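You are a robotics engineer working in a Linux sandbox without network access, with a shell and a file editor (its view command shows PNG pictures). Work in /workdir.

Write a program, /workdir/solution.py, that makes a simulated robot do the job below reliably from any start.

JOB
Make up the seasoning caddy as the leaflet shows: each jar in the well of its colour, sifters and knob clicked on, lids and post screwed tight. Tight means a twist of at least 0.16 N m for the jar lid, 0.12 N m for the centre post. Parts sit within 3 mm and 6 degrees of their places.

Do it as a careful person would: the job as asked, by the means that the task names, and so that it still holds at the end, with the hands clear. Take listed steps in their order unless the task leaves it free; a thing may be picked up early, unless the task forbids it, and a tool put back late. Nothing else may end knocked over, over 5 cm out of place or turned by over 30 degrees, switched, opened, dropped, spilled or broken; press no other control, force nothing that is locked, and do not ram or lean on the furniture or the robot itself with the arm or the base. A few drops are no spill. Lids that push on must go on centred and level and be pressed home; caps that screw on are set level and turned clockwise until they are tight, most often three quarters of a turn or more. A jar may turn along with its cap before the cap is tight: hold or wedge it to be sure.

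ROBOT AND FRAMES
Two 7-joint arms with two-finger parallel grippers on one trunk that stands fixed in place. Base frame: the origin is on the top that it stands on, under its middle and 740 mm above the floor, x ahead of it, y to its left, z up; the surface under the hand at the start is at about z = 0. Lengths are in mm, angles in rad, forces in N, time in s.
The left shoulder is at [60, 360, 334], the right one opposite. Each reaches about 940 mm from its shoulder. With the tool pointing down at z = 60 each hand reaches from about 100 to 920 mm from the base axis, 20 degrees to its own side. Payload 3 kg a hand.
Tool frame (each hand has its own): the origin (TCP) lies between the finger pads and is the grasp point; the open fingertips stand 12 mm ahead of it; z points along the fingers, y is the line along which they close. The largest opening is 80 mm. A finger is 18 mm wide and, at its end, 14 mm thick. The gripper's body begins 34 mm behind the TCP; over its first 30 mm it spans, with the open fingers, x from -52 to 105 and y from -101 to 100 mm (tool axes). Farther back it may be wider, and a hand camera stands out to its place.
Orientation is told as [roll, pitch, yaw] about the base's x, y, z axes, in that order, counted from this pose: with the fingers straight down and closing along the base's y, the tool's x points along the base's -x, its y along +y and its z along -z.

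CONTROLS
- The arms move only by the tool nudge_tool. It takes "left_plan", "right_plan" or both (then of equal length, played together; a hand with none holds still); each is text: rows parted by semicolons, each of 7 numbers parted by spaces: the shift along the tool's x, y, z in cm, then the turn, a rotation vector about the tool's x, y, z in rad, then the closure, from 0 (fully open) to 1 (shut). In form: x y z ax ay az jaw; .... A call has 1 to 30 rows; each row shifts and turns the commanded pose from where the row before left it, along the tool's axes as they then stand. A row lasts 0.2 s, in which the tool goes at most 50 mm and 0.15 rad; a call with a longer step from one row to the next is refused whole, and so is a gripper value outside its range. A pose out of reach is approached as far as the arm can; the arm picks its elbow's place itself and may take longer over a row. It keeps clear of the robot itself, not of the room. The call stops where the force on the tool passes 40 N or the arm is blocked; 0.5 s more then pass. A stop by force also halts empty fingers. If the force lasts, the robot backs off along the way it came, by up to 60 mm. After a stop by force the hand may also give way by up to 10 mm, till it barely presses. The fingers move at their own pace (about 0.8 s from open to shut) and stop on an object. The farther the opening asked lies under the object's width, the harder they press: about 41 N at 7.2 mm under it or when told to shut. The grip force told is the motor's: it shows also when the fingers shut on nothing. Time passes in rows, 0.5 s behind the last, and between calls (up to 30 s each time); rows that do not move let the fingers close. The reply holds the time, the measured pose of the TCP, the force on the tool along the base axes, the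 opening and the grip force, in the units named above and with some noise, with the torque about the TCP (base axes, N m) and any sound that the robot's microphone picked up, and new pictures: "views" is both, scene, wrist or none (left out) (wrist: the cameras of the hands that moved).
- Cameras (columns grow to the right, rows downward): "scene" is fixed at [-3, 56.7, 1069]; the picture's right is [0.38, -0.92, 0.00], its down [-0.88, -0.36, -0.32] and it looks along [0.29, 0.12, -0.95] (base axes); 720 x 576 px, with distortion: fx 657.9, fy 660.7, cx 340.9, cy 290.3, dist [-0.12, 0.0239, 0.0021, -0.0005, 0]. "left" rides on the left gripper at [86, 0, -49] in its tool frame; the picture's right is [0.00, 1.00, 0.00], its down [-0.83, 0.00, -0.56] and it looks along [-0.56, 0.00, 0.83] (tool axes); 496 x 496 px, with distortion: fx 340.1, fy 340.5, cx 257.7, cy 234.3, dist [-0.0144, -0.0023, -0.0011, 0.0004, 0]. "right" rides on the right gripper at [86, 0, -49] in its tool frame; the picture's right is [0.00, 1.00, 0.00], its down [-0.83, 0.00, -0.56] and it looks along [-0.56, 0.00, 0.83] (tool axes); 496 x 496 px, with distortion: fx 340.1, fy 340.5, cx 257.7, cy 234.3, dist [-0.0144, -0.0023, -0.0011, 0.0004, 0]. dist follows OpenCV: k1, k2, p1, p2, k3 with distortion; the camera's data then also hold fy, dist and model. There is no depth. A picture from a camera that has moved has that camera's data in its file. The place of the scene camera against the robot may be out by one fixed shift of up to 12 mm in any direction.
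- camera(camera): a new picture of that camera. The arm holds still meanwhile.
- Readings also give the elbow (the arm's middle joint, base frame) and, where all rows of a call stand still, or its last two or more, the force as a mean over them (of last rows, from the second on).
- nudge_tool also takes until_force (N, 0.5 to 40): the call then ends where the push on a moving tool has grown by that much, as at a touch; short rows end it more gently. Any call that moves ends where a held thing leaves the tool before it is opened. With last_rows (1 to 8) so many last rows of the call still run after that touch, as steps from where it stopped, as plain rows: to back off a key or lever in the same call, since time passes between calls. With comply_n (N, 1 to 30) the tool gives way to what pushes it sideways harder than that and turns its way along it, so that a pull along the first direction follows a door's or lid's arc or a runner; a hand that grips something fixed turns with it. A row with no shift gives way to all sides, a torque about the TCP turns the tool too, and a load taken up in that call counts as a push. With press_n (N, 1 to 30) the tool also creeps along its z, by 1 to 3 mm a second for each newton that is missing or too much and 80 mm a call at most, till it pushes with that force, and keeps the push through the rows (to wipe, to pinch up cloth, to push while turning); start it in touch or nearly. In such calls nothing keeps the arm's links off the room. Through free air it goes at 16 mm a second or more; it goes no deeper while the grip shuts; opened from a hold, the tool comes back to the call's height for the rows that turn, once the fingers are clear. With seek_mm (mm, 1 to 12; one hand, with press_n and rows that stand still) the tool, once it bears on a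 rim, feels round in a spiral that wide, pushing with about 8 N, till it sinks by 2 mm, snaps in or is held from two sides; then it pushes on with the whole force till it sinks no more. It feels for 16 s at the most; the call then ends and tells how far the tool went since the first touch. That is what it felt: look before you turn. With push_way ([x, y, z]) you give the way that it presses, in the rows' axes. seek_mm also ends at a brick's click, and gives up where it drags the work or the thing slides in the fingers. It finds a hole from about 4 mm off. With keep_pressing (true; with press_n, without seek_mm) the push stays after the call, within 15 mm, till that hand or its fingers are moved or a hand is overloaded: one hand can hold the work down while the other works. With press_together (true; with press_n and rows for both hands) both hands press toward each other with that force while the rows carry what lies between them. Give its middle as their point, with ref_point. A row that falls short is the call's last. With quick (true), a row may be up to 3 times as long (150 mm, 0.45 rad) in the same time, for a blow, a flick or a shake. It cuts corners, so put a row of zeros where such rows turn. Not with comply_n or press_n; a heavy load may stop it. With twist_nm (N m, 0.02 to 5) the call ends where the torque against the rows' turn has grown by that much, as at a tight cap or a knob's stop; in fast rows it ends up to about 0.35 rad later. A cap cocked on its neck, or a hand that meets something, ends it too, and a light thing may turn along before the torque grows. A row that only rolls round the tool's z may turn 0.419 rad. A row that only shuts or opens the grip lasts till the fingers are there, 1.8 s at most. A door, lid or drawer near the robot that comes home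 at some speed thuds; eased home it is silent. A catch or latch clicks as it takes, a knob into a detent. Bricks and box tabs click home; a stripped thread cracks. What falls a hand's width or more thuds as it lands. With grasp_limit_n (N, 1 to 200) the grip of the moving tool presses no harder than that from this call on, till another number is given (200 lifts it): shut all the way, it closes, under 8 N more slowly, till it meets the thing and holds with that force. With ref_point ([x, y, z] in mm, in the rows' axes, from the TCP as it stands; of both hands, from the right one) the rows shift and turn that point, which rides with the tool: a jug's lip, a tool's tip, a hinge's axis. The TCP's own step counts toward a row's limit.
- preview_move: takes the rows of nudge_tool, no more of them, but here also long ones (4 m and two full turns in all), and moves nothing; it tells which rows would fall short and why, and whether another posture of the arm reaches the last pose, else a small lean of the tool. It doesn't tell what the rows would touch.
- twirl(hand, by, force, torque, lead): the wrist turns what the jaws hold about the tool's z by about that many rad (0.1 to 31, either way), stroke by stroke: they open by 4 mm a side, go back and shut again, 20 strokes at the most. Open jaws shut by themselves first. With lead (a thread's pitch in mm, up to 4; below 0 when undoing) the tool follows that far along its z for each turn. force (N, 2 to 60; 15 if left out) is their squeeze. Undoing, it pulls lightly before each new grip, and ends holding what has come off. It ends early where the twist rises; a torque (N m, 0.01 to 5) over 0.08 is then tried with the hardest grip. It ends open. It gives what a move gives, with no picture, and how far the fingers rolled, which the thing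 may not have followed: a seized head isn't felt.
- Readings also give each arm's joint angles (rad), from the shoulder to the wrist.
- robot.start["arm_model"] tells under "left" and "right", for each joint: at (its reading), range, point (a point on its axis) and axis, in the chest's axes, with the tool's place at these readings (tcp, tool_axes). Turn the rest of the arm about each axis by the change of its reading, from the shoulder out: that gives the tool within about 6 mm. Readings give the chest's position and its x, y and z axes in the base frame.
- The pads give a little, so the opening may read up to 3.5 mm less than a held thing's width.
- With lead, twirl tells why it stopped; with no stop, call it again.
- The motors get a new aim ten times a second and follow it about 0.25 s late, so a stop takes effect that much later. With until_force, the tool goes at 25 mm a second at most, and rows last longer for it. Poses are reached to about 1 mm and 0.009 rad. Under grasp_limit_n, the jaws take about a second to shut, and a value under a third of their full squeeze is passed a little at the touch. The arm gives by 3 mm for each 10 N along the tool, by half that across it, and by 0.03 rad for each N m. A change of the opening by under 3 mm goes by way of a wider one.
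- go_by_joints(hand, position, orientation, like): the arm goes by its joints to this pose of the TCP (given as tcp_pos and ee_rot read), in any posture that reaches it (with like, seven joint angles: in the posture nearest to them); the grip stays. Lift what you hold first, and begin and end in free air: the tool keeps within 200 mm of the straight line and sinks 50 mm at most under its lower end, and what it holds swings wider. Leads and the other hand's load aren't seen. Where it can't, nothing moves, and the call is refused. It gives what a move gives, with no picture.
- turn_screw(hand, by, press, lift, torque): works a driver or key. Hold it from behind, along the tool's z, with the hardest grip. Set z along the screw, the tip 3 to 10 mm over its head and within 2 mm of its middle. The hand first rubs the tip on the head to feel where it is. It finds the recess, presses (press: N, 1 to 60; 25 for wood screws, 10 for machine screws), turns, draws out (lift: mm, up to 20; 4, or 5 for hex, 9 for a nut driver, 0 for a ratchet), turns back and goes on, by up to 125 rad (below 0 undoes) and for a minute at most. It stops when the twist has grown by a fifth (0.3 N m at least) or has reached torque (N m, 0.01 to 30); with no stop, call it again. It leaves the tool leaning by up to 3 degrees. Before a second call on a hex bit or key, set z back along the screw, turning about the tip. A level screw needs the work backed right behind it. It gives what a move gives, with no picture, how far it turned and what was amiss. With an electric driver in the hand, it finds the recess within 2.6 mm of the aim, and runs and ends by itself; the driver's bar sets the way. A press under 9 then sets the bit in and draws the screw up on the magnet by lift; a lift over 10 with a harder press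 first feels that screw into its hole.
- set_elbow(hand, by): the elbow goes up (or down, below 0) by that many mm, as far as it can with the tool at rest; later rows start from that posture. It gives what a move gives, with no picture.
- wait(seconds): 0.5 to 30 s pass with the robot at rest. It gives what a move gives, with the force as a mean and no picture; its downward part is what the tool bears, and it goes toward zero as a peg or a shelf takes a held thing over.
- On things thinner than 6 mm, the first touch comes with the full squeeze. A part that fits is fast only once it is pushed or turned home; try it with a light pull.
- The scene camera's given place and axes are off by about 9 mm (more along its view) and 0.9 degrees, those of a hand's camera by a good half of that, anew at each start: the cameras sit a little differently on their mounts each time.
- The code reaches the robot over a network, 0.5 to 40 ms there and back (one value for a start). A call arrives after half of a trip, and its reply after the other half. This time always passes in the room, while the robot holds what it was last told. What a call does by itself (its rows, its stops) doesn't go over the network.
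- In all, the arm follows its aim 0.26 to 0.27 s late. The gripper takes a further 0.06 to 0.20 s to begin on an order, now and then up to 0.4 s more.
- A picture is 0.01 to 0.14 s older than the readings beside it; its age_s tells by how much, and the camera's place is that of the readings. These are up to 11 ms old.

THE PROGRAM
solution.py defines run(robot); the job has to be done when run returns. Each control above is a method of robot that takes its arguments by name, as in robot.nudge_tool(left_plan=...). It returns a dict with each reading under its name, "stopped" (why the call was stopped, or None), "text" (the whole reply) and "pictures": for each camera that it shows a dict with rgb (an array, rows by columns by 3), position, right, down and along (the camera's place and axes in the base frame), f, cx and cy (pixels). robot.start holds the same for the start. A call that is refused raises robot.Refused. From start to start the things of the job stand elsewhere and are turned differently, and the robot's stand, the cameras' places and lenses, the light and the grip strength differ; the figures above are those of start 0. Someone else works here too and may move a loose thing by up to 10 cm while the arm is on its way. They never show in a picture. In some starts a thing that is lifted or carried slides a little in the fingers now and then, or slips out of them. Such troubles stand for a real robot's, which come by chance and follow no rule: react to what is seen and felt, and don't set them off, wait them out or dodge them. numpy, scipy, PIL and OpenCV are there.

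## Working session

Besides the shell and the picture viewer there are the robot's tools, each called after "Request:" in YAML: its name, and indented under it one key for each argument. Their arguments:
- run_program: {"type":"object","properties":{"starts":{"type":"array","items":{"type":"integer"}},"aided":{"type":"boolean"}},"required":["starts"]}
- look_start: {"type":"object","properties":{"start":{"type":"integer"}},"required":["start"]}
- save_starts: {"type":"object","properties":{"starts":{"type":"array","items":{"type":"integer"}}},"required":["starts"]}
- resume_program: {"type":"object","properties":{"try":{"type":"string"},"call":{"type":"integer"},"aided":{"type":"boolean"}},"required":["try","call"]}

Start 0 reads:
time: 0.0
left_tcp_pos: [467.8, 501.4, 303.8]
left_ee_rot: [0.0, 0.0, 0.0]
left_contact_force: [0.1, -0.4, -0.2]
left_torque: [0.0, -0.03, 0.02]
left_opening: 79.8
left_gripper_force: 0.2
left_joint angles: [-0.321, -0.316, -0.012, 2.487, -0.003, 0.97, -0.33]
left_elbow: [41.6, 354.8, 659.4]
right_tcp_pos: [548.6, 111.2, 316.0]
right_ee_rot: [0.0, 0.0, 0.0]
right_contact_force: [0.7, -0.2, 0.3]
right_torque: [-0.02, -0.01, -0.01]
right_opening: 80.1
right_gripper_force: 0.0
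right_joint angles: [0.705, 0.419, 0.077, 1.534, -0.033, 1.189, 0.787]
right_elbow: [213.7, -223.1, 587.8]
chest position: [-0.1, -0.2, 334.0]
chest axes: [[1.0, 0.0, 0.0], [0.0, 1.0, 0.0], [0.0, 0.0, 1.0]]
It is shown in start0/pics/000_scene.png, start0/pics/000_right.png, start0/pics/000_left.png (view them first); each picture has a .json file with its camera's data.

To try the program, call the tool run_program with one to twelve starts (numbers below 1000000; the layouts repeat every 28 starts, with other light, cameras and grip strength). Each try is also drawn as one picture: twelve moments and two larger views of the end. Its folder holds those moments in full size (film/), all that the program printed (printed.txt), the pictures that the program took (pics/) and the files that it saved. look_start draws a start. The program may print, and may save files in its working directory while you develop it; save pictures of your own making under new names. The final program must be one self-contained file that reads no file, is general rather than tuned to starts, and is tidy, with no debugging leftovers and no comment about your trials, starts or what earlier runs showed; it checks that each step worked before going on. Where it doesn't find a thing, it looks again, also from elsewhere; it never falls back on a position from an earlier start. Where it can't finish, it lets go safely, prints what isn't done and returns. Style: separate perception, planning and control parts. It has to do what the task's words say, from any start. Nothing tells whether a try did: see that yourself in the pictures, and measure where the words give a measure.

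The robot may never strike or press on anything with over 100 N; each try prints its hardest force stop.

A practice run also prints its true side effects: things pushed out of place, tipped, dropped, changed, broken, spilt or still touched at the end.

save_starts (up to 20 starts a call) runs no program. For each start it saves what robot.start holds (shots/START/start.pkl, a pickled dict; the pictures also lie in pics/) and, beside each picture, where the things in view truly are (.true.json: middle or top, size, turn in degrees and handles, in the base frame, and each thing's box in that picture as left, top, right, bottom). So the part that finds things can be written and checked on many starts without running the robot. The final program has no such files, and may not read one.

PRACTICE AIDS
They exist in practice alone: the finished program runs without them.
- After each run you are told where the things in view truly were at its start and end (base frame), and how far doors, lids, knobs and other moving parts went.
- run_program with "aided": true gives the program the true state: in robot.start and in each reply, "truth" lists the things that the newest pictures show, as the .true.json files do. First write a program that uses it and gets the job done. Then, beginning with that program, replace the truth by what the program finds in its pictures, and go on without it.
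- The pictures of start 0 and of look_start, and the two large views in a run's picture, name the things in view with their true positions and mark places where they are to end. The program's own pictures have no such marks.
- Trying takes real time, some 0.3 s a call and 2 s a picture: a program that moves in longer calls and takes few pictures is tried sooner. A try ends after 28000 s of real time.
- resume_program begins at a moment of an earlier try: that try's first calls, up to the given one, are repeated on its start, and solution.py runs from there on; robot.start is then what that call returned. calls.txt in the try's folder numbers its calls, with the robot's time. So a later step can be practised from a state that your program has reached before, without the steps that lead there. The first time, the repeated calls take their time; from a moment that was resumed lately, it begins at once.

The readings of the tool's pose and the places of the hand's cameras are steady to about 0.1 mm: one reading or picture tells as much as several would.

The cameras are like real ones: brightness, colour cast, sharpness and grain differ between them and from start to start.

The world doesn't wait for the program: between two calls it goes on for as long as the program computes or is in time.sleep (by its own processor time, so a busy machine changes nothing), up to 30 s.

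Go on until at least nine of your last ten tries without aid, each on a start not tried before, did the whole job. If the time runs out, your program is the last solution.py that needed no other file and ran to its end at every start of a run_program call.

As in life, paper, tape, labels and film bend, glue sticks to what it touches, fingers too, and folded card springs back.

```bash
cd /workdir; ls -laR . | head -50; cat start0/pics/*.json; nproc; free -g; python3 -c "import cv2, scipy, numpy; print(cv2.__version__, scipy.__version__, numpy.__version__)"
```

```text
.:
total 16
drwxr-xr-x  4 agent agent 4096 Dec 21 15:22 .
drwxr-xr-x 22 root  root  4096 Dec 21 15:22 ..
drwxr-xr-x  2 agent agent 4096 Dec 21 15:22 pics
drwxr-xr-x  3 agent agent 4096 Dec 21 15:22 start0

./pics:
total 8
drwxr-xr-x 2 agent agent 4096 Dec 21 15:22 .
drwxr-xr-x 4 agent agent 4096 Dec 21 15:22 ..

./start0:
total 12
drwxr-xr-x 3 agent agent 4096 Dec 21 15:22 .
drwxr-xr-x 4 agent agent 4096 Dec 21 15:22 ..
drwxr-xr-x 2 agent agent 4096 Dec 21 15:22 pics

./start0/pics:
total 1112
drwxr-xr-x 2 agent agent   4096 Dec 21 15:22 .
drwxr-xr-x 3 agent agent   4096 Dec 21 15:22 ..
-rw-r--r-- 1 agent agent    274 Jan  1  1970 000_left.json
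-rw-r--r-- 1 agent agent 313064 Jan  1  1970 000_left.png
-rw-r--r-- 1 agent agent    270 Jan  1  1970 000_right.json
-rw-r--r-- 1 agent agent 272138 Jan  1  1970 000_right.png
-rw-r--r-- 1 agent agent    270 Jan  1  1970 000_scene.json
-rw-r--r-- 1 agent agent 524825 Jan  1  1970 000_scene.png
{"position": [381.9, 501.4, 352.8], "right": [-0.0005, 1.0, -0.0004], "down": [0.8267, 0.0007, 0.5626], "along": [0.5626, -0.0001, -0.8267], "f": 340.1, "cx": 257.7, "cy": 234.3, "fy": 340.5, "dist": [-0.0144, -0.0023, -0.0011, 0.0004, 0], "model": "radial", "age_s": 0.109}{"position": [463.4, 111.0, 364.0], "right": [-0.0003, 1.0, 0.0004], "down": [0.8264, -0.0, 0.5632], "along": [0.5632, 0.0005, -0.8264], "f": 340.1, "cx": 257.7, "cy": 234.3, "fy": 340.5, "dist": [-0.0144, -0.0023, -0.0011, 0.0004, 0], "model": "radial", "age_s": 0.113}{"position": [-3.0, 56.7, 1069.0], "right": [0.3813, -0.9245, 0.0], "down": [-0.8762, -0.3614, -0.319], "along": [0.2949, 0.1216, -0.9478], "f": 657.9, "cx": 340.9, "cy": 290.3, "fy": 660.7, "dist": [-0.12, 0.0239, 0.0021, -0.0005, 0], "model": "radial", "age_s": 0.109}2
               total        used        free      shared  buff/cache   available
Mem:               3           0           3           0           0           3
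Swap:              0           0           0
4.12.0 1.16.1 2.3.5
```

View /workdir/start0/pics/000_scene.png

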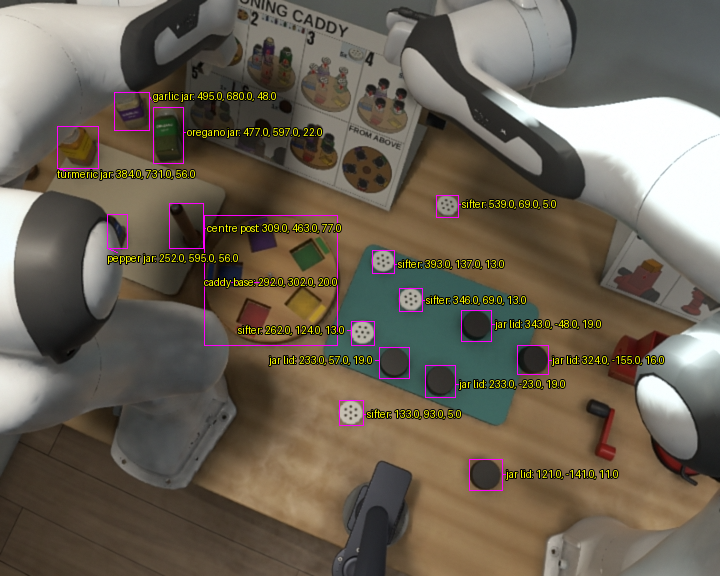

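View /workdir/start0/pics/000_right.png

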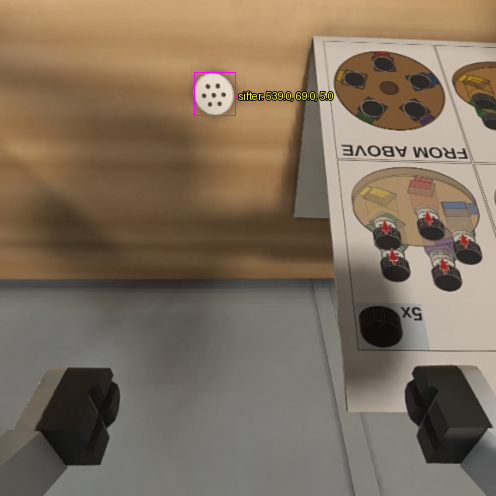

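View /workdir/start0/pics/000_left.png

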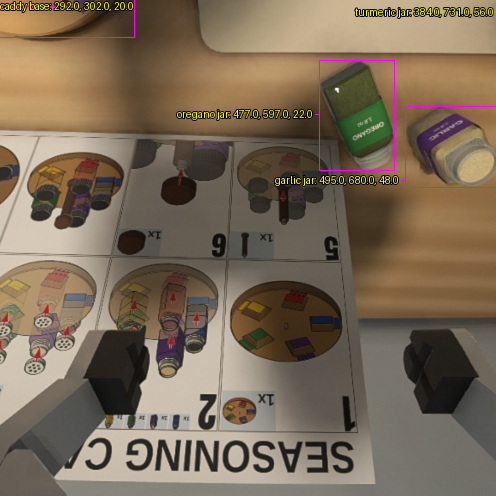

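Request:
save_starts:
  starts: [0,1,2,3,4,5,6,7,8,9,10,11,12,13,14,15,16,17,18,19]

```text
shots/0: start.pkl, pics/000_scene.true.json, pics/000_right.true.json, pics/000_left.true.json
shots/1: start.pkl, pics/000_scene.true.json, pics/000_right.true.json, pics/000_left.true.json
shots/2: start.pkl, pics/000_scene.true.json, pics/000_right.true.json, pics/000_left.true.json
shots/3: start.pkl, pics/000_scene.true.json, pics/000_right.true.json, pics/000_left.true.json
shots/4: start.pkl, pics/000_scene.true.json, pics/000_right.true.json, pics/000_left.true.json
shots/5: start.pkl, pics/000_scene.true.json, pics/000_right.true.json, pics/000_left.true.json
shots/6: start.pkl, pics/000_scene.true.json, pics/000_right.true.json, pics/000_left.true.json
shots/7: start.pkl, pics/000_scene.true.json, pics/000_right.true.json, pics/000_left.true.json
shots/8: start.pkl, pics/000_scene.true.json, pics/000_right.true.json, pics/000_left.true.json
shots/9: start.pkl, pics/000_scene.true.json, pics/000_right.true.json, pics/000_left.true.json
shots/10: start.pkl, pics/000_scene.true.json, pics/000_right.true.json, pics/000_left.true.json
shots/11: start.pkl, pics/000_scene.true.json, pics/000_right.true.json, pics/000_left.true.json
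shots/12: start.pkl, pics/000_scene.true.json, pics/000_right.true.json, pics/000_left.true.json
shots/13: start.pkl, pics/000_scene.true.json, pics/000_right.true.json, pics/000_left.true.json
shots/14: start.pkl, pics/000_scene.true.json, pics/000_right.true.json, pics/000_left.true.json
shots/15: start.pkl, pics/000_scene.true.json, pics/000_right.true.json, pics/000_left.true.json
shots/16: start.pkl, pics/000_scene.true.json, pics/000_right.true.json, pics/000_left.true.json
shots/17: start.pkl, pics/000_scene.true.json, pics/000_right.true.json, pics/000_left.true.json
shots/18: start.pkl, pics/000_scene.true.json, pics/000_right.true.json, pics/000_left.true.json
shots/19: start.pkl, pics/000_scene.true.json, pics/000_right.true.json, pics/000_left.true.json
```

Request:
look_start:
  start: 1

```text
time: 0.0
left_tcp_pos: [68.4, 779.8, 314.3]
left_ee_rot: [0.0, 0.0, 0.0]
left_contact_force: [0.3, -0.9, 0.2]
left_torque: [0.0, -0.04, 0.01]
left_opening: 79.9
left_gripper_force: 0.0
left_joint angles: [-1.557, -0.367, 0.007, 2.506, 0.002, 1.002, -1.552]
left_elbow: [59.2, 324.5, 658.6]
right_tcp_pos: [555.9, 80.4, 347.0]
right_ee_rot: [0.0, 0.0, 0.0]
right_contact_force: [0.4, 0.6, -0.4]
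right_torque: [0.03, 0.0, 0.02]
right_opening: 80.0
right_gripper_force: 0.1
right_joint angles: [0.663, 0.349, 0.075, 1.559, -0.026, 1.234, 0.742]
right_elbow: [198.9, -239.4, 602.7]
chest position: [0.0, -0.0, 334.0]
chest axes: [[1.0, 0.0004, 0.0], [-0.0004, 1.0, 0.0], [0.0, 0.0, 1.0]]
pictures: runs/002_start1/pics/000_scene.png, runs/002_start1/pics/000_right.png, runs/002_start1/pics/000_left.png
```

Request:
save_starts:
  starts: [20,21,22,23,24,25,26,27]

```text
shots/20: start.pkl, pics/000_scene.true.json, pics/000_right.true.json, pics/000_left.true.json
shots/21: start.pkl, pics/000_scene.true.json, pics/000_right.true.json, pics/000_left.true.json
shots/22: start.pkl, pics/000_scene.true.json, pics/000_right.true.json, pics/000_left.true.json
shots/23: start.pkl, pics/000_scene.true.json, pics/000_right.true.json, pics/000_left.true.json
shots/24: start.pkl, pics/000_scene.true.json, pics/000_right.true.json, pics/000_left.true.json
shots/25: start.pkl, pics/000_scene.true.json, pics/000_right.true.json, pics/000_left.true.json
shots/26: start.pkl, pics/000_scene.true.json, pics/000_right.true.json, pics/000_left.true.json
shots/27: start.pkl, pics/000_scene.true.json, pics/000_right.true.json, pics/000_left.true.json
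```

```bash
cd /workdir; ls shots/0 shots/0/pics; cat shots/0/pics/000_scene.true.json; echo; cat shots/0/pics/000_left.true.json; echo; python3 -c "
import pickle
d=pickle.load(open('shots/0/start.pkl','rb'))
for k,v in d.items():
    if k=='pictures':
        for c,p in v.items():
            print(c,{a:(b if a!='rgb' else b.shape) for a,b in p.items()})
    else: print(k,':',v)
"
```

```text
shots/0:
pics
start.pkl

shots/0/pics:
000_left.json
000_left.png
000_left.true.json
000_right.json
000_right.png
000_right.true.json
000_scene.json
000_scene.png
000_scene.true.json
{"time_s": 0.0, "things": [{"name": "caddy base", "centre": [292.0, 302.0, 20.0], "size": [225.0, 226.0, 40.0], "yaw": -90.0, "tilt": 0, "foot_top_z": [0.0, 40.0], "box": [204, 215, 337, 345]}, {"name": "turmeric jar", "centre": [384.0, 731.0, 56.0], "size": [44.0, 44.0, 96.0], "yaw": 99.0, "tilt": 0, "foot_top_z": [8.0, 104.0], "box": [57, 126, 98, 168]}, {"name": "oregano jar", "centre": [477.0, 597.0, 22.0], "size": [44.0, 44.0, 96.0], "yaw": 120.0, "tilt": 90, "foot_top_z": [0.0, 44.0], "box": [153, 107, 183, 163]}, {"name": "garlic jar", "centre": [495.0, 680.0, 48.0], "size": [44.0, 44.0, 96.0], "yaw": -54.0, "tilt": 0, "foot_top_z": [0.0, 96.0], "box": [114, 92, 149, 130]}, {"name": "pepper jar", "centre": [252.0, 595.0, 56.0], "size": [44.0, 44.0, 96.0], "yaw": -81.0, "tilt": 0, "foot_top_z": [8.0, 104.0], "box": [107, 214, 127, 248]}, {"name": "sifter", "centre": [133.0, 93.0, 5.0], "size": [39.0, 39.0, 9.0], "yaw": 141.0, "tilt": 0, "foot_top_z": [0.0, 9.0], "box": [339, 400, 363, 425]}, {"name": "jar lid", "centre": [233.0, 57.0, 19.0], "size": [47.0, 47.0, 21.0], "yaw": -90.0, "tilt": 0, "foot_top_z": [8.0, 29.0], "box": [379, 347, 409, 378]}, {"name": "sifter", "centre": [262.0, 124.0,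 13.0], "size": [39.0, 39.0, 9.0], "yaw": 46.0, "tilt": 0, "foot_top_z": [8.0, 17.0], "box": [351, 321, 374, 345]}, {"name": "jar lid", "centre": [233.0, -23.0, 19.0], "size": [47.0, 47.0, 21.0], "yaw": -90.0, "tilt": 0, "foot_top_z": [8.0, 29.0], "box": [425, 365, 455, 397]}, {"name": "sifter", "centre": [539.0, 69.0, 5.0], "size": [39.0, 39.0, 9.0], "yaw": 92.0, "tilt": 0, "foot_top_z": [0.0, 9.0], "box": [436, 195, 458, 217]}, {"name": "jar lid", "centre": [343.0, -48.0, 19.0], "size": [47.0, 47.0, 21.0], "yaw": 116.0, "tilt": 0, "foot_top_z": [8.0, 29.0], "box": [461, 310, 491, 341]}, {"name": "sifter", "centre": [393.0, 137.0, 13.0], "size": [39.0, 39.0, 9.0], "yaw": 27.0, "tilt": 0, "foot_top_z": [8.0, 17.0], "box": [372, 250, 394, 273]}, {"name": "jar lid", "centre": [121.0, -141.0, 11.0], "size": [47.0, 47.0, 21.0], "yaw": 50.0, "tilt": 0, "foot_top_z": [0.0, 21.0], "box": [469, 459, 502, 490]}, {"name": "sifter", "centre": [346.0, 69.0, 13.0], "size": [39.0, 39.0, 9.0], "yaw": -94.0, "tilt": 0, "foot_top_z": [8.0, 17.0], "box": [399, 288, 422, 311]}, {"name": "jar lid", "centre": [324.0, -155.0, 16.0], "size": [47.0, 47.0, 21.0], "yaw": -54.0, "tilt": 14, "foot_top_z": [-2.0, 34.0], "box": [517, 345, 548, 374]}, {"name": "centre post", "centre": [309.0, 463.0, 77.0], "size": [34.0, 34.0, 137.0], "yaw": 159.0, "tilt": 0, "foot_top_z": [8.0, 145.0], "box": [169, 203, 203, 248]}]}
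{"time_s": 0.0, "things": [{"name": "caddy base", "centre": [292.0, 302.0, 20.0], "size": [225.0, 226.0, 40.0], "yaw": -90.0, "tilt": 0, "foot_top_z": [0.0, 40.0], "box": [-7, -32, 134, 37]}, {"name": "turmeric jar", "centre": [384.0, 731.0, 56.0], "size": [44.0, 44.0, 96.0], "yaw": 99.0, "tilt": 0, "foot_top_z": [8.0, 104.0], "box": [499, -20, 523, 43]}, {"name": "oregano jar", "centre": [477.0, 597.0, 22.0], "size": [44.0, 44.0, 96.0], "yaw": 120.0, "tilt": 90, "foot_top_z": [0.0, 44.0], "box": [319, 60, 394, 170]}, {"name": "garlic jar", "centre": [495.0, 680.0, 48.0], "size": [44.0, 44.0, 96.0], "yaw": -54.0, "tilt": 0, "foot_top_z": [0.0, 96.0], "box": [405, 106, 499, 187]}, {"name": "pepper jar", "centre": [252.0, 595.0, 56.0], "size": [44.0, 44.0, 96.0], "yaw": -81.0, "tilt": 0, "foot_top_z": [8.0, 104.0]}, {"name": "sifter", "centre": [133.0, 93.0, 5.0], "size": [39.0, 39.0, 9.0], "yaw": 141.0, "tilt": 0, "foot_top_z": [0.0, 9.0]}, {"name": "jar lid", "centre": [233.0, 57.0, 19.0], "size": [47.0, 47.0, 21.0], "yaw": -90.0, "tilt": 0, "foot_top_z": [8.0, 29.0]}, {"name": "sifter", "centre": [262.0, 124.0, 13.0], "size": [39.0, 39.0, 9.0], "yaw": 46.0, "tilt": 0, "foot_top_z": [8.0, 17.0]}, {"name": "jar lid", "centre": [233.0, -23.0, 19.0], "size": [47.0, 47.0, 21.0], "yaw": -90.0, "tilt": 0, "foot_top_z": [8.0, 29.0]}, {"name": "sifter", "centre": [539.0, 69.0, 5.0], "size": [39.0, 39.0, 9.0], "yaw": 92.0, "tilt": 0, "foot_top_z": [0.0, 9.0]}, {"name": "jar lid", "centre": [343.0, -48.0, 19.0], "size": [47.0, 47.0, 21.0], "yaw": 116.0, "tilt": 0, "foot_top_z": [8.0, 29.0]}, {"name": "sifter", "centre": [393.0, 137.0, 13.0], "size": [39.0, 39.0, 9.0], "yaw": 27.0, "tilt": 0, "foot_top_z": [8.0, 17.0]}, {"name": "jar lid", "centre": [121.0, -141.0, 11.0], "size": [47.0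, 47.0, 21.0], "yaw": 50.0, "tilt": 0, "foot_top_z": [0.0, 21.0]}, {"name": "sifter", "centre": [346.0, 69.0, 13.0], "size": [39.0, 39.0, 9.0], "yaw": -94.0, "tilt": 0, "foot_top_z": [8.0, 17.0]}, {"name": "jar lid", "centre": [324.0, -155.0, 16.0], "size": [47.0, 47.0, 21.0], "yaw": -54.0, "tilt": 14, "foot_top_z": [-2.0, 34.0]}, {"name": "centre post", "centre": [309.0, 463.0, 77.0], "size": [34.0, 34.0, 137.0], "yaw": 159.0, "tilt": 0, "foot_top_z": [8.0, 145.0]}]}
stopped : None
text : time: 0.0
left_tcp_pos: [467.8, 501.4, 303.8]
left_ee_rot: [0.0, 0.0, 0.0]
left_contact_force: [0.1, -0.4, -0.2]
left_torque: [0.0, -0.03, 0.02]
left_opening: 79.8
left_gripper_force: 0.2
left_joint angles: [-0.321, -0.316, -0.012, 2.487, -0.003, 0.97, -0.33]
left_elbow: [41.6, 354.8, 659.4]
right_tcp_pos: [548.6, 111.2, 316.0]
right_ee_rot: [0.0, 0.0, 0.0]
right_contact_force: [0.7, -0.2, 0.3]
right_torque: [-0.02, -0.01, -0.01]
right_opening: 80.1
right_gripper_force: 0.0
right_joint angles: [0.705, 0.419, 0.077, 1.534, -0.033, 1.189, 0.787]
right_elbow: [213.7, -223.1, 587.8]
chest position: [-0.1, -0.2, 334.0]
chest axes: [[1.0, 0.0, 0.0], [0.0, 1.0, 0.0], [0.0, 0.0, 1.0]]
time : 0.0
left_tcp_pos : [467.8, 501.4, 303.8]
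left_ee_rot : [0.0, 0.0, 0.0]
left_contact_force : [0.1, -0.4, -0.2]
left_torque : [0.0, -0.03, 0.02]
left_opening : 79.8
left_gripper_force : 0.2
left_joint angles : [-0.321, -0.316, -0.012, 2.487, -0.003, 0.97, -0.33]
left_elbow : [41.6, 354.8, 659.4]
right_tcp_pos : [548.6, 111.2, 316.0]
right_ee_rot : [0.0, 0.0, 0.0]
right_contact_force : [0.7, -0.2, 0.3]
right_torque : [-0.02, -0.01, -0.01]
right_opening : 80.1
right_gripper_force : 0.0
right_joint angles : [0.705, 0.419, 0.077, 1.534, -0.033, 1.189, 0.787]
right_elbow : [213.7, -223.1, 587.8]
chest position : [-0.1, -0.2, 334.0]
chest axes : [[1.0, 0.0, 0.0], [0.0, 1.0, 0.0], [0.0, 0.0, 1.0]]
scene {'position': array([  -3. ,   56.7, 1069. ]), 'right': array([ 0.3813, -0.9245,  0.    ]), 'down': array([-0.8762, -0.3614, -0.319 ]), 'along': array([ 0.2949,  0.1216, -0.9478]), 'f': 657.9, 'cx': 340.9, 'cy': 290.3, 'fy': 660.7, 'dist': array([-0.12  ,  0.0239,  0.0021, -0.0005,  0.    ]), 'model': 'radial', 'age_s': 0.109, 'rgb': (576, 720, 3)}
right {'position': array([463.4, 111. , 364. ]), 'right': array([-3.e-04,  1.e+00,  4.e-04]), 'down': array([ 0.8264, -0.    ,  0.5632]), 'along': array([ 5.632e-01,  5.000e-04, -8.264e-01]), 'f': 340.1, 'cx': 257.7, 'cy': 234.3, 'fy': 340.5, 'dist': array([-0.0144, -0.0023, -0.0011,  0.0004,  0.    ]), 'model': 'radial', 'age_s': 0.113, 'rgb': (496, 496, 3)}
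left {'position': array([381.9, 501.4, 352.8]), 'right': array([-5.e-04,  1.e+00, -4.e-04]), 'down': array([8.267e-01, 7.000e-04, 5.626e-01]), 'along': array([ 5.626e-01, -1.000e-04, -8.267e-01]), 'f': 340.1, 'cx': 257.7, 'cy': 234.3, 'fy': 340.5, 'dist': array([-0.0144, -0.0023, -0.0011,  0.0004,  0.    ]), 'model': 'radial', 'age_s': 0.109, 'rgb': (496, 496, 3)}
arm_model : {'left': {'at': [-0.32184, -0.31538, -0.01169, 2.48744, -0.00436, 0.96953, -0.33022], 'range': [[-2.86234, 2.86234], [-1.72788, 1.72788], [-2.86234, 2.86234], [0.10472, 3.03687], [-2.86234, 2.86234], [-0.57596, 3.12414], [-3.64774, 2.07694]], 'point': [[60.0, 360.0, 0.0], [60.0, 360.0, 0.0], [-33.0, 329.0, 300.4], [41.1, 354.7, 326.0], [384.7, 472.9, 176.9], [384.7, 472.9, 176.9], [467.9, 501.5, 69.9]], 'axis': [[0.0, 0.0, -1.0], [-0.3163, 0.9487, 0.0], [0.2943, 0.0981, -0.9507], [-0.3267, 0.9451, -0.0036], [-0.7801, -0.2675, 0.5656], [-0.3244, 0.9459, 0.0], [-0.0001, 0.0, 1.0]], 'slides': [False, False, False, False, False, False, False], 'tcp': [467.9, 501.5, -30.1], 'tool_axes': [[-1.0, -0.0001, -0.0001], [-0.0001, 1.0, 0.0], [0.0001, 0.0, -1.0]]}, 'right': {'at': [0.70441, 0.41853, 0.07627, 1.53449, -0.03334, 1.18892, 0.78662], 'range': [[-2.86234, 2.86234], [-1.72788, 1.72788], [-2.86234, 2.86234], [0.10472, 3.03687], [-2.86234, 2.86234], [-0.57596, 3.12414], [-3.64774, 2.07694]], 'point': [[60.0, -360.0, 0.0], [60.0, -360.0, 0.0], [157.9, -276.8, 288.8], [211.1, -223.4, 255.3], [486.4, 48.8, 189.1], [486.4, 48.8, 189.1], [548.7, 111.1, 82.2]], 'axis': [[0.0, 0.0, 1.0], [-0.6476, 0.762, 0.0], [0.3097, 0.2632, 0.9137], [-0.6988, 0.7147, 0.031], [0.6557, 0.6572, -0.3718], [-0.7079, 0.7063, 0.0], [0.0006, 0.0006, -1.0]], 'slides': [False, False, False, False, False, False, False], 'tcp': [548.7, 111.2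, -17.8], 'tool_axes': [[-1.0, 0.0, -0.0006], [0.0, 1.0, 0.0006], [0.0006, 0.0006, -1.0]]}}
```

```bash
cd /workdir; mkdir -p dev; cat > dev/sheet.py <<'E'
import pickle,numpy as np,cv2,sys
for k in range(7):
    ims=[]
    for s in range(4*k,4*k+4):
        d=pickle.load(open(f'shots/{s}/start.pkl','rb'))
        im=d['pictures']['scene']['rgb'][:,:,::-1].copy()
        cv2.putText(im,str(s),(10,30),0,1,(0,0,255),2)
        ims.append(im)
    cv2.imwrite(f'dev/sheet{k}.jpg',np.vstack([np.hstack(ims[:2]),np.hstack(ims[2:])]),[1,90])
E
python3 dev/sheet.py
python3 - <<'E'
import json,pickle
for s in range(28):
    t=json.load(open(f'/workdir/shots/{s}/pics/000_scene.true.json'))
    d=pickle.load(open(f'/workdir/shots/{s}/start.pkl','rb'))
    print('==',s,d['left_tcp_pos'],d['right_tcp_pos'],d['pictures']['scene']['position'])
    o=[]
    for th in t['things']:
        n=th['name']
        if n in('sifter','jar lid'):
            o.append(f"{n[0]}{[int(x) for x in th['centre']]}"+(f"T{th['tilt']}" if th['tilt'] else ''))
        else:
            o.append(f"{n.split()[0]}{[int(x) for x in th['centre']]}y{int(th['yaw'])}"+(f"T{th['tilt']}" if th['tilt'] else ''))
    print(' '.join(o).replace(', ',','))
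E
```

```text
== 0 [467.8, 501.4, 303.8] [548.6, 111.2, 316.0] [  -3.    56.7 1069. ]
caddy[292,302,20]y-90 turmeric[384,731,56]y99 oregano[477,597,22]y120T90 garlic[495,680,48]y-54 pepper[252,595,56]y-81 s[133,93,5] j[233,57,19] s[262,124,13] j[233,-23,19] s[539,69,5] j[343,-48,19] s[393,137,13] j[121,-141,11] s[346,69,13] j[324,-155,16]T14 centre[309,463,77]y159
== 1 [68.4, 779.8, 314.3] [555.9, 80.4, 347.0] [-840.5 -803.8  778.5]
caddy[310,510,20]y-90 paprika[65,784,48]y139 turmeric[500,960,48]y163 oregano[252,772,56]y-137 garlic[90,686,48]y85 pepper[213,899,56]y102 s[134,524,5] j[223,0,11] s[305,47,10]T16 j[209,103,19] s[350,116,13] j[433,123,15]T13 s[375,357,13] j[115,223,11] j[243,324,19] centre[232,664,77]y-174
== 2 [355.7, 516.9, 298.2] [552.7, 31.9, 257.6] [-96.8  23.1 865.7]
caddy[310,210,20]y-90 paprika[115,226,48]y-168 turmeric[389,623,56]y-30 pepper[423,509,56]y-2 s[153,22,5] j[283,-304,11] s[236,2,13] j[222,-75,19] s[111,-81,5] j[296,-171,19] s[413,-185,13] j[134,-259,11] s[41,-130,5] j[381,11,19] centre[320,647,77]y-164 carrying[342,468,23]y-104
== 3 [68.3, 779.8, 271.9] [570.8, 50.3, 285.1] [ 164.7 -547.3  473.5]
caddy[310,410,20]y-90 paprika[128,682,48]y179 turmeric[416,828,56]y-161 oregano[475,763,22]y97T90 garlic[145,589,48]y56 pepper[318,703,56]y-55 s[226,186,13] j[286,-98,11] s[105,237,5] j[432,131,15]T13 s[142,40,5] j[351,-7,19] s[421,35,12]T22 j[121,124,11] s[246,75,13] j[211,-38,16]T15
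== 4 [68.6, 779.7, 333.8] [611.6, 85.7, 314.2] [-104.    53.4  873.6]
caddy[260,460,20]y-90 paprika[269,886,56]y70 turmeric[238,632,56]y114 oregano[475,798,48]y112 garlic[265,734,56]y-125 pepper[111,642,48]y177 s[81,496,5] j[-27,223,11] s[270,3,11]T21 j[329,229,19] s[101,208,5] j[18,100,11] s[458,139,5] j[146,-54,11] s[304,96,13] j[513,215,11]
== 5 [192.5, 758.3, 268.8] [485.0, 15.5, 263.1] [-620.4 -628.9  707.7]
caddy[292,308,20]y-88 paprika[100,591,48]y-137 turmeric[413,633,56]y57 oregano[503,705,22]y-78T90 garlic[147,753,48]y140 pepper[346,503,56]y-118 s[80,166,5] s[198,-119,11]T21 j[387,-35,19] s[404,-121,13] j[192,-203,11] s[220,-32,13] j[311,39,19] s[395,-202,5] j[403,128,19] centre[292,724,77]y66
== 6 [545.1, 3.0, 261.1] [473.9, -398.0, 345.6] [ -65.1  207.5 1160.6]
caddy[310,-90,20]y-90 turmeric[501,163,48]y26 garlic[100,1,48]y54 pepper[150,74,22]y-103T90 s[281,-253,13] j[215,-383,19] s[320,71,13] j[33,-487,11] s[317,-355,13] j[146,-255,11] s[301,-439,13] j[393,-598,11] s[423,-460,11]T21 j[393,-335,19] centre[258,61,77]y20 carrying[218,197,23]y-44
== 7 [68.7, 779.8, 339.1] [563.7, 78.6, 339.0] [-119.1   64.4  872.7]
caddy[295,503,20]y-91 paprika[76,796,48]y-139 turmeric[172,1001,48]y-97 oregano[124,570,48]y10 garlic[89,674,48]y-138 pepper[397,834,56]y111 s[230,104,13] j[233,232,19] s[514,260,5] j[422,168,18]T20 s[86,467,5] j[380,69,19] s[21,137,5] j[324,331,19] s[139,189,5] j[291,6,11]
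== 8 [481.7, 468.0, 291.3] [633.7, -12.6, 261.4] [ 158.7 -770.6  579.8]
caddy[304,106,20]y-90 paprika[309,267,56]y166 turmeric[213,625,22]y-91T90 garlic[250,346,56]y105 pepper[168,249,48]y32 s[219,-382,5] j[380,-166,19] s[412,-261,13] j[399,-331,19] s[409,-44,13] j[322,-292,19] s[466,-158,5] j[222,-225,19] s[139,-145,5] centre[415,517,77]y-108 carrying[429,311,19]y90T24
== 9 [362.6, 496.0, 277.6] [557.5, 51.0, 296.6] [-96.8  26.5 866.6]
caddy[310,210,20]y-90 paprika[401,469,56]y71 turmeric[318,614,56]y123 oregano[106,121,48]y-100 garlic[266,712,48]y-43 pepper[326,514,56]y-179 s[286,-289,5] j[568,-52,11] s[325,-20,13] j[265,-193,19] s[416,27,13] j[300,-113,19] s[67,-121,5] j[218,7,19] s[68,-187,5] j[362,-234,19]
== 10 [447.7, 519.8, 312.4] [536.3, 96.7, 281.8] [-673.4 -606.   427.7]
caddy[275,411,20]y-92 paprika[461,558,22]y34T90 oregano[117,715,22]y83T90 pepper[294,573,56]y75 s[279,80,13] j[292,241,19] s[74,227,5] j[343,-103,11] s[564,120,5] s[366,81,13] j[165,37,11] s[229,9,13] j[367,-15,19] centre[386,677,77]y-165 carrying[116,825,15]y3 seasoning[596,479,133]y-90
== 11 [682.9, 127.8, 324.9] [427.6, -308.5, 268.1] [-93.6 -12.8 866. ]
caddy[320,-91,20]y-87 paprika[110,6,48]y-55 turmeric[201,422,22]y18T90 oregano[356,213,56]y-96 garlic[333,420,48]y-178 pepper[400,77,56]y55 s[397,-360,13] j[310,-325,19] s[147,-121,5] s[548,-334,5] j[404,-440,19] j[121,-235,11] s[423,-255,11]T20 j[369,-558,15]T13 centre[60,235,69]y72 carrying[360,318,23]y164
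== 12 [391.9, 512.6, 284.4] [694.4, -360.0, 284.0] [-1382.5 -1161.7   915.5]
caddy[329,228,20]y-93 paprika[410,643,56]y91 turmeric[71,489,48]y3 garlic[398,472,56]y68 pepper[257,410,56]y-179 s[368,20,13] j[136,71,11] s[344,-65,13] j[224,-74,19] s[486,-52,5] j[416,-290,11] j[141,-79,11] j[60,-152,11] centre[391,551,77]y153 carrying[214,671,23]y-169 beige[312,520,4]y-91
== 13 [553.0, 112.6, 327.2] [556.7, -238.3, 309.2] [ -28.6   73.  1080.8]
caddy[310,-40,20]y-90 paprika[76,96,48]y171 turmeric[295,408,56]y-67 oregano[173,269,52]y-25T15 garlic[386,230,56]y-169 pepper[481,340,22]y-19T90 s[95,-122,5] j[107,-50,11] s[387,-226,13] j[518,-341,11] s[367,-460,13] j[278,-320,19] s[351,-390,13] j[186,-409,15]T12 s[201,-536,5] j[377,-534,11]
== 14 [379.2, 543.0, 314.5] [554.7, 76.8, 349.5] [-206.2  215.4 1453.2]
caddy[315,309,20]y-89 paprika[146,692,22]y-84T90 turmeric[400,797,48]y-87 oregano[410,581,56]y117 garlic[99,632,48]y110 pepper[253,521,56]y55 s[81,73,5] j[526,-61,11] s[399,65,13] j[240,48,19] s[157,129,5] j[338,13,19] j[265,-201,11] s[211,-79,13] j[336,77,19] centre[259,751,77]y-2
== 15 [192.5, 758.5, 263.4] [557.0, 40.7, 271.4] [-1262.8  -979.2  1070.1]
caddy[320,408,20]y-91 paprika[284,579,56]y69 turmeric[183,799,22]y90T90 oregano[426,776,56]y-125 garlic[354,565,56]y-76 pepper[297,844,56]y-70 s[310,98,13] j[317,230,19] s[137,147,5] j[385,125,19] s[209,-33,11]T20 j[119,3,11] s[388,5,13] j[582,152,11] s[391,-87,5] j[310,-31,19]
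== 16 [68.5, 779.8, 264.6] [650.6, 12.0, 324.2] [-92.7  33.7 871.8]
caddy[318,312,20]y-91 paprika[417,756,56]y-89 turmeric[549,589,48]y-17 oregano[152,698,48]y-91 garlic[238,694,56]y-167 pepper[316,721,56]y-56 s[278,51,13] j[203,-120,19] s[140,186,5] j[311,-202,11] s[510,55,5] j[328,-55,19] s[402,88,13] j[99,10,11] s[174,67,5] j[415,-60,19]
== 17 [437.1, 510.1, 350.1] [694.4, -360.0, 240.7] [ -35.8  -31.3 1187.1]
caddy[313,208,20]y-90 paprika[529,495,48]y99 garlic[375,391,56]y108 pepper[209,740,48]y135 s[282,16,13] j[377,-188,19] s[416,-35,13] j[226,-205,19] s[134,89,5] j[232,-53,19] s[230,-295,5] j[76,-87,11] s[517,-47,5] j[457,-146,11] centre[347,515,77]y-4 carrying[306,579,23]y173
== 18 [192.2, 758.6, 284.2] [581.3, 103.3, 248.0] [-492.9 -696.3  554.8]
caddy[335,418,20]y-89 paprika[490,834,22]y-3T90 turmeric[267,962,48]y-145 oregano[210,888,52]y-45T11 garlic[109,646,48]y62 pepper[382,588,56]y-99 s[270,222,13] j[140,219,11] j[208,-102,11] s[492,138,5] j[194,31,17]T17 s[426,215,10]T18 j[404,-38,17]T17 s[318,115,13] j[349,41,19] centre[300,637,77]y-1
== 19 [435.7, 349.9, 323.5] [597.2, -122.4, 343.4] [ -69.2  122.8 1158.8]
caddy[310,10,20]y-90 paprika[256,213,56]y61 turmeric[111,231,48]y-95 oregano[475,332,22]y-57T90 garlic[241,422,56]y-36 s[118,53,5] j[345,-225,19] s[50,-211,5] j[405,-368,19] s[521,-217,5] j[118,-207,11] s[236,-181,13] j[422,-222,18]T19 s[414,-500,5] j[277,-336,19] centre[220,297,77]y-150
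== 20 [484.9, 16.2, 290.1] [363.8, -390.7, 337.8] [    5.4 -1030.4   449.3]
caddy[328,-81,20]y-90 paprika[254,256,56]y-2 turmeric[414,199,56]y95 garlic[150,-35,48]y32 pepper[253,149,56]y137 s[248,-508,13] j[149,-127,11] s[564,-333,5] j[430,-440,16]T14 s[342,-456,13] j[327,-603,11] s[319,-384,13] j[210,-339,19] s[237,-257,13] j[244,-595,11] centre[254,73,77]y-60
== 21 [68.4, 779.8, 282.1] [480.6, 65.7, 258.9] [-95.6  46.3 875.5]
caddy[310,510,20]y-90 paprika[72,521,48]y69 turmeric[240,933,56]y121 oregano[139,796,48]y131 garlic[290,854,56]y87 pepper[398,842,56]y-155 s[430,288,9]T15 j[155,249,11] s[373,45,9]T15 j[267,169,19] s[148,544,5] j[150,-27,11] s[260,-2,5] j[244,248,19] s[142,172,5] j[355,137,19]
== 22 [445.9, 505.2, 355.4] [477.4, 86.9, 255.7] [-99.   46.9 873.2]
caddy[284,412,20]y91 oregano[340,667,56]y157 pepper[371,767,56]y115 s[212,248,13] j[94,55,11] s[478,10,5] j[94,166,11] s[405,235,13] j[376,96,19] s[253,87,13] j[293,-92,11] s[232,7,13] j[242,159,19] carrying[338,606,23]y-93 teal[310,115,4]y-90 seasoning[578,434,133]y-97
== 23 [389.2, 485.5, 268.4] [603.1, 53.0, 335.4] [-96.8  26.4 866.5]
caddy[310,210,20]y-90 paprika[126,200,48]y-158 turmeric[238,518,56]y-177 garlic[407,663,56]y-14 pepper[287,392,56]y-168 s[63,-84,5] j[401,-116,19] s[297,54,13] j[262,-139,19] s[293,-56,13] j[98,-217,11] s[423,28,11]T20 j[126,1,11] s[428,-283,5] j[219,-14,19] centre[389,430,77]y162
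== 24 [376.8, 464.2, 248.3] [591.1, 35.7, 353.2] [ 169.7 -762.4  342. ]
caddy[310,210,20]y-90 paprika[126,497,22]y154T90 turmeric[177,555,52]y-48T11 oregano[393,653,56]y-159 garlic[413,434,56]y4 pepper[333,437,56]y10 s[241,-119,13] j[385,-189,19] s[154,65,5] j[194,-287,11] s[114,142,5] j[353,-115,19] s[427,-51,10]T17 j[132,-26,11] s[281,10,13] j[277,-298,11]
== 25 [371.0, 560.0, 292.6] [521.3, 81.2, 319.8] [  48.8   91.2 1109.3]
caddy[275,206,20]y-86 paprika[367,601,56]y-82 turmeric[395,526,56]y-58 oregano[276,425,56]y13 garlic[419,370,56]y-116 pepper[215,639,56]y124 s[235,35,13] j[345,-83,19] s[310,35,13] j[147,-21,11] s[397,-10,13] j[422,-104,18]T19 s[361,-290,5] j[288,-196,19] s[289,-301,5] j[81,-211,11]
== 26 [481.0, 286.4, 269.4] [573.2, -46.3, 298.1] [-90.7  13.7 868.1]
caddy[310,110,20]y-90 paprika[466,587,22]y120T90 turmeric[258,515,56]y-118 garlic[368,338,56]y174 pepper[391,629,48]y-119 s[93,84,5] j[236,-215,19] s[352,-246,13] j[293,-396,11] s[401,-179,13] j[116,-203,11] s[321,-145,13] j[207,-136,19] s[108,-10,5] j[385,-351,17]T16 centre[306,305,77]y122
== 27 [351.2, 526.3, 352.7] [516.6, 83.1, 285.9] [ -97.3  354.3 1153.7]
caddy[338,204,20]y-89 paprika[259,528,56]y137 turmeric[255,390,56]y179 oregano[463,488,22]y-9T90 garlic[143,630,22]y-67T90 pepper[259,748,48]y-124 s[372,-192,13] j[120,161,11] s[140,20,5] j[323,-285,11] s[205,-138,13] j[546,-48,11] s[220,-42,13] j[276,-206,19] s[334,12,13] j[201,-297,11]
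```

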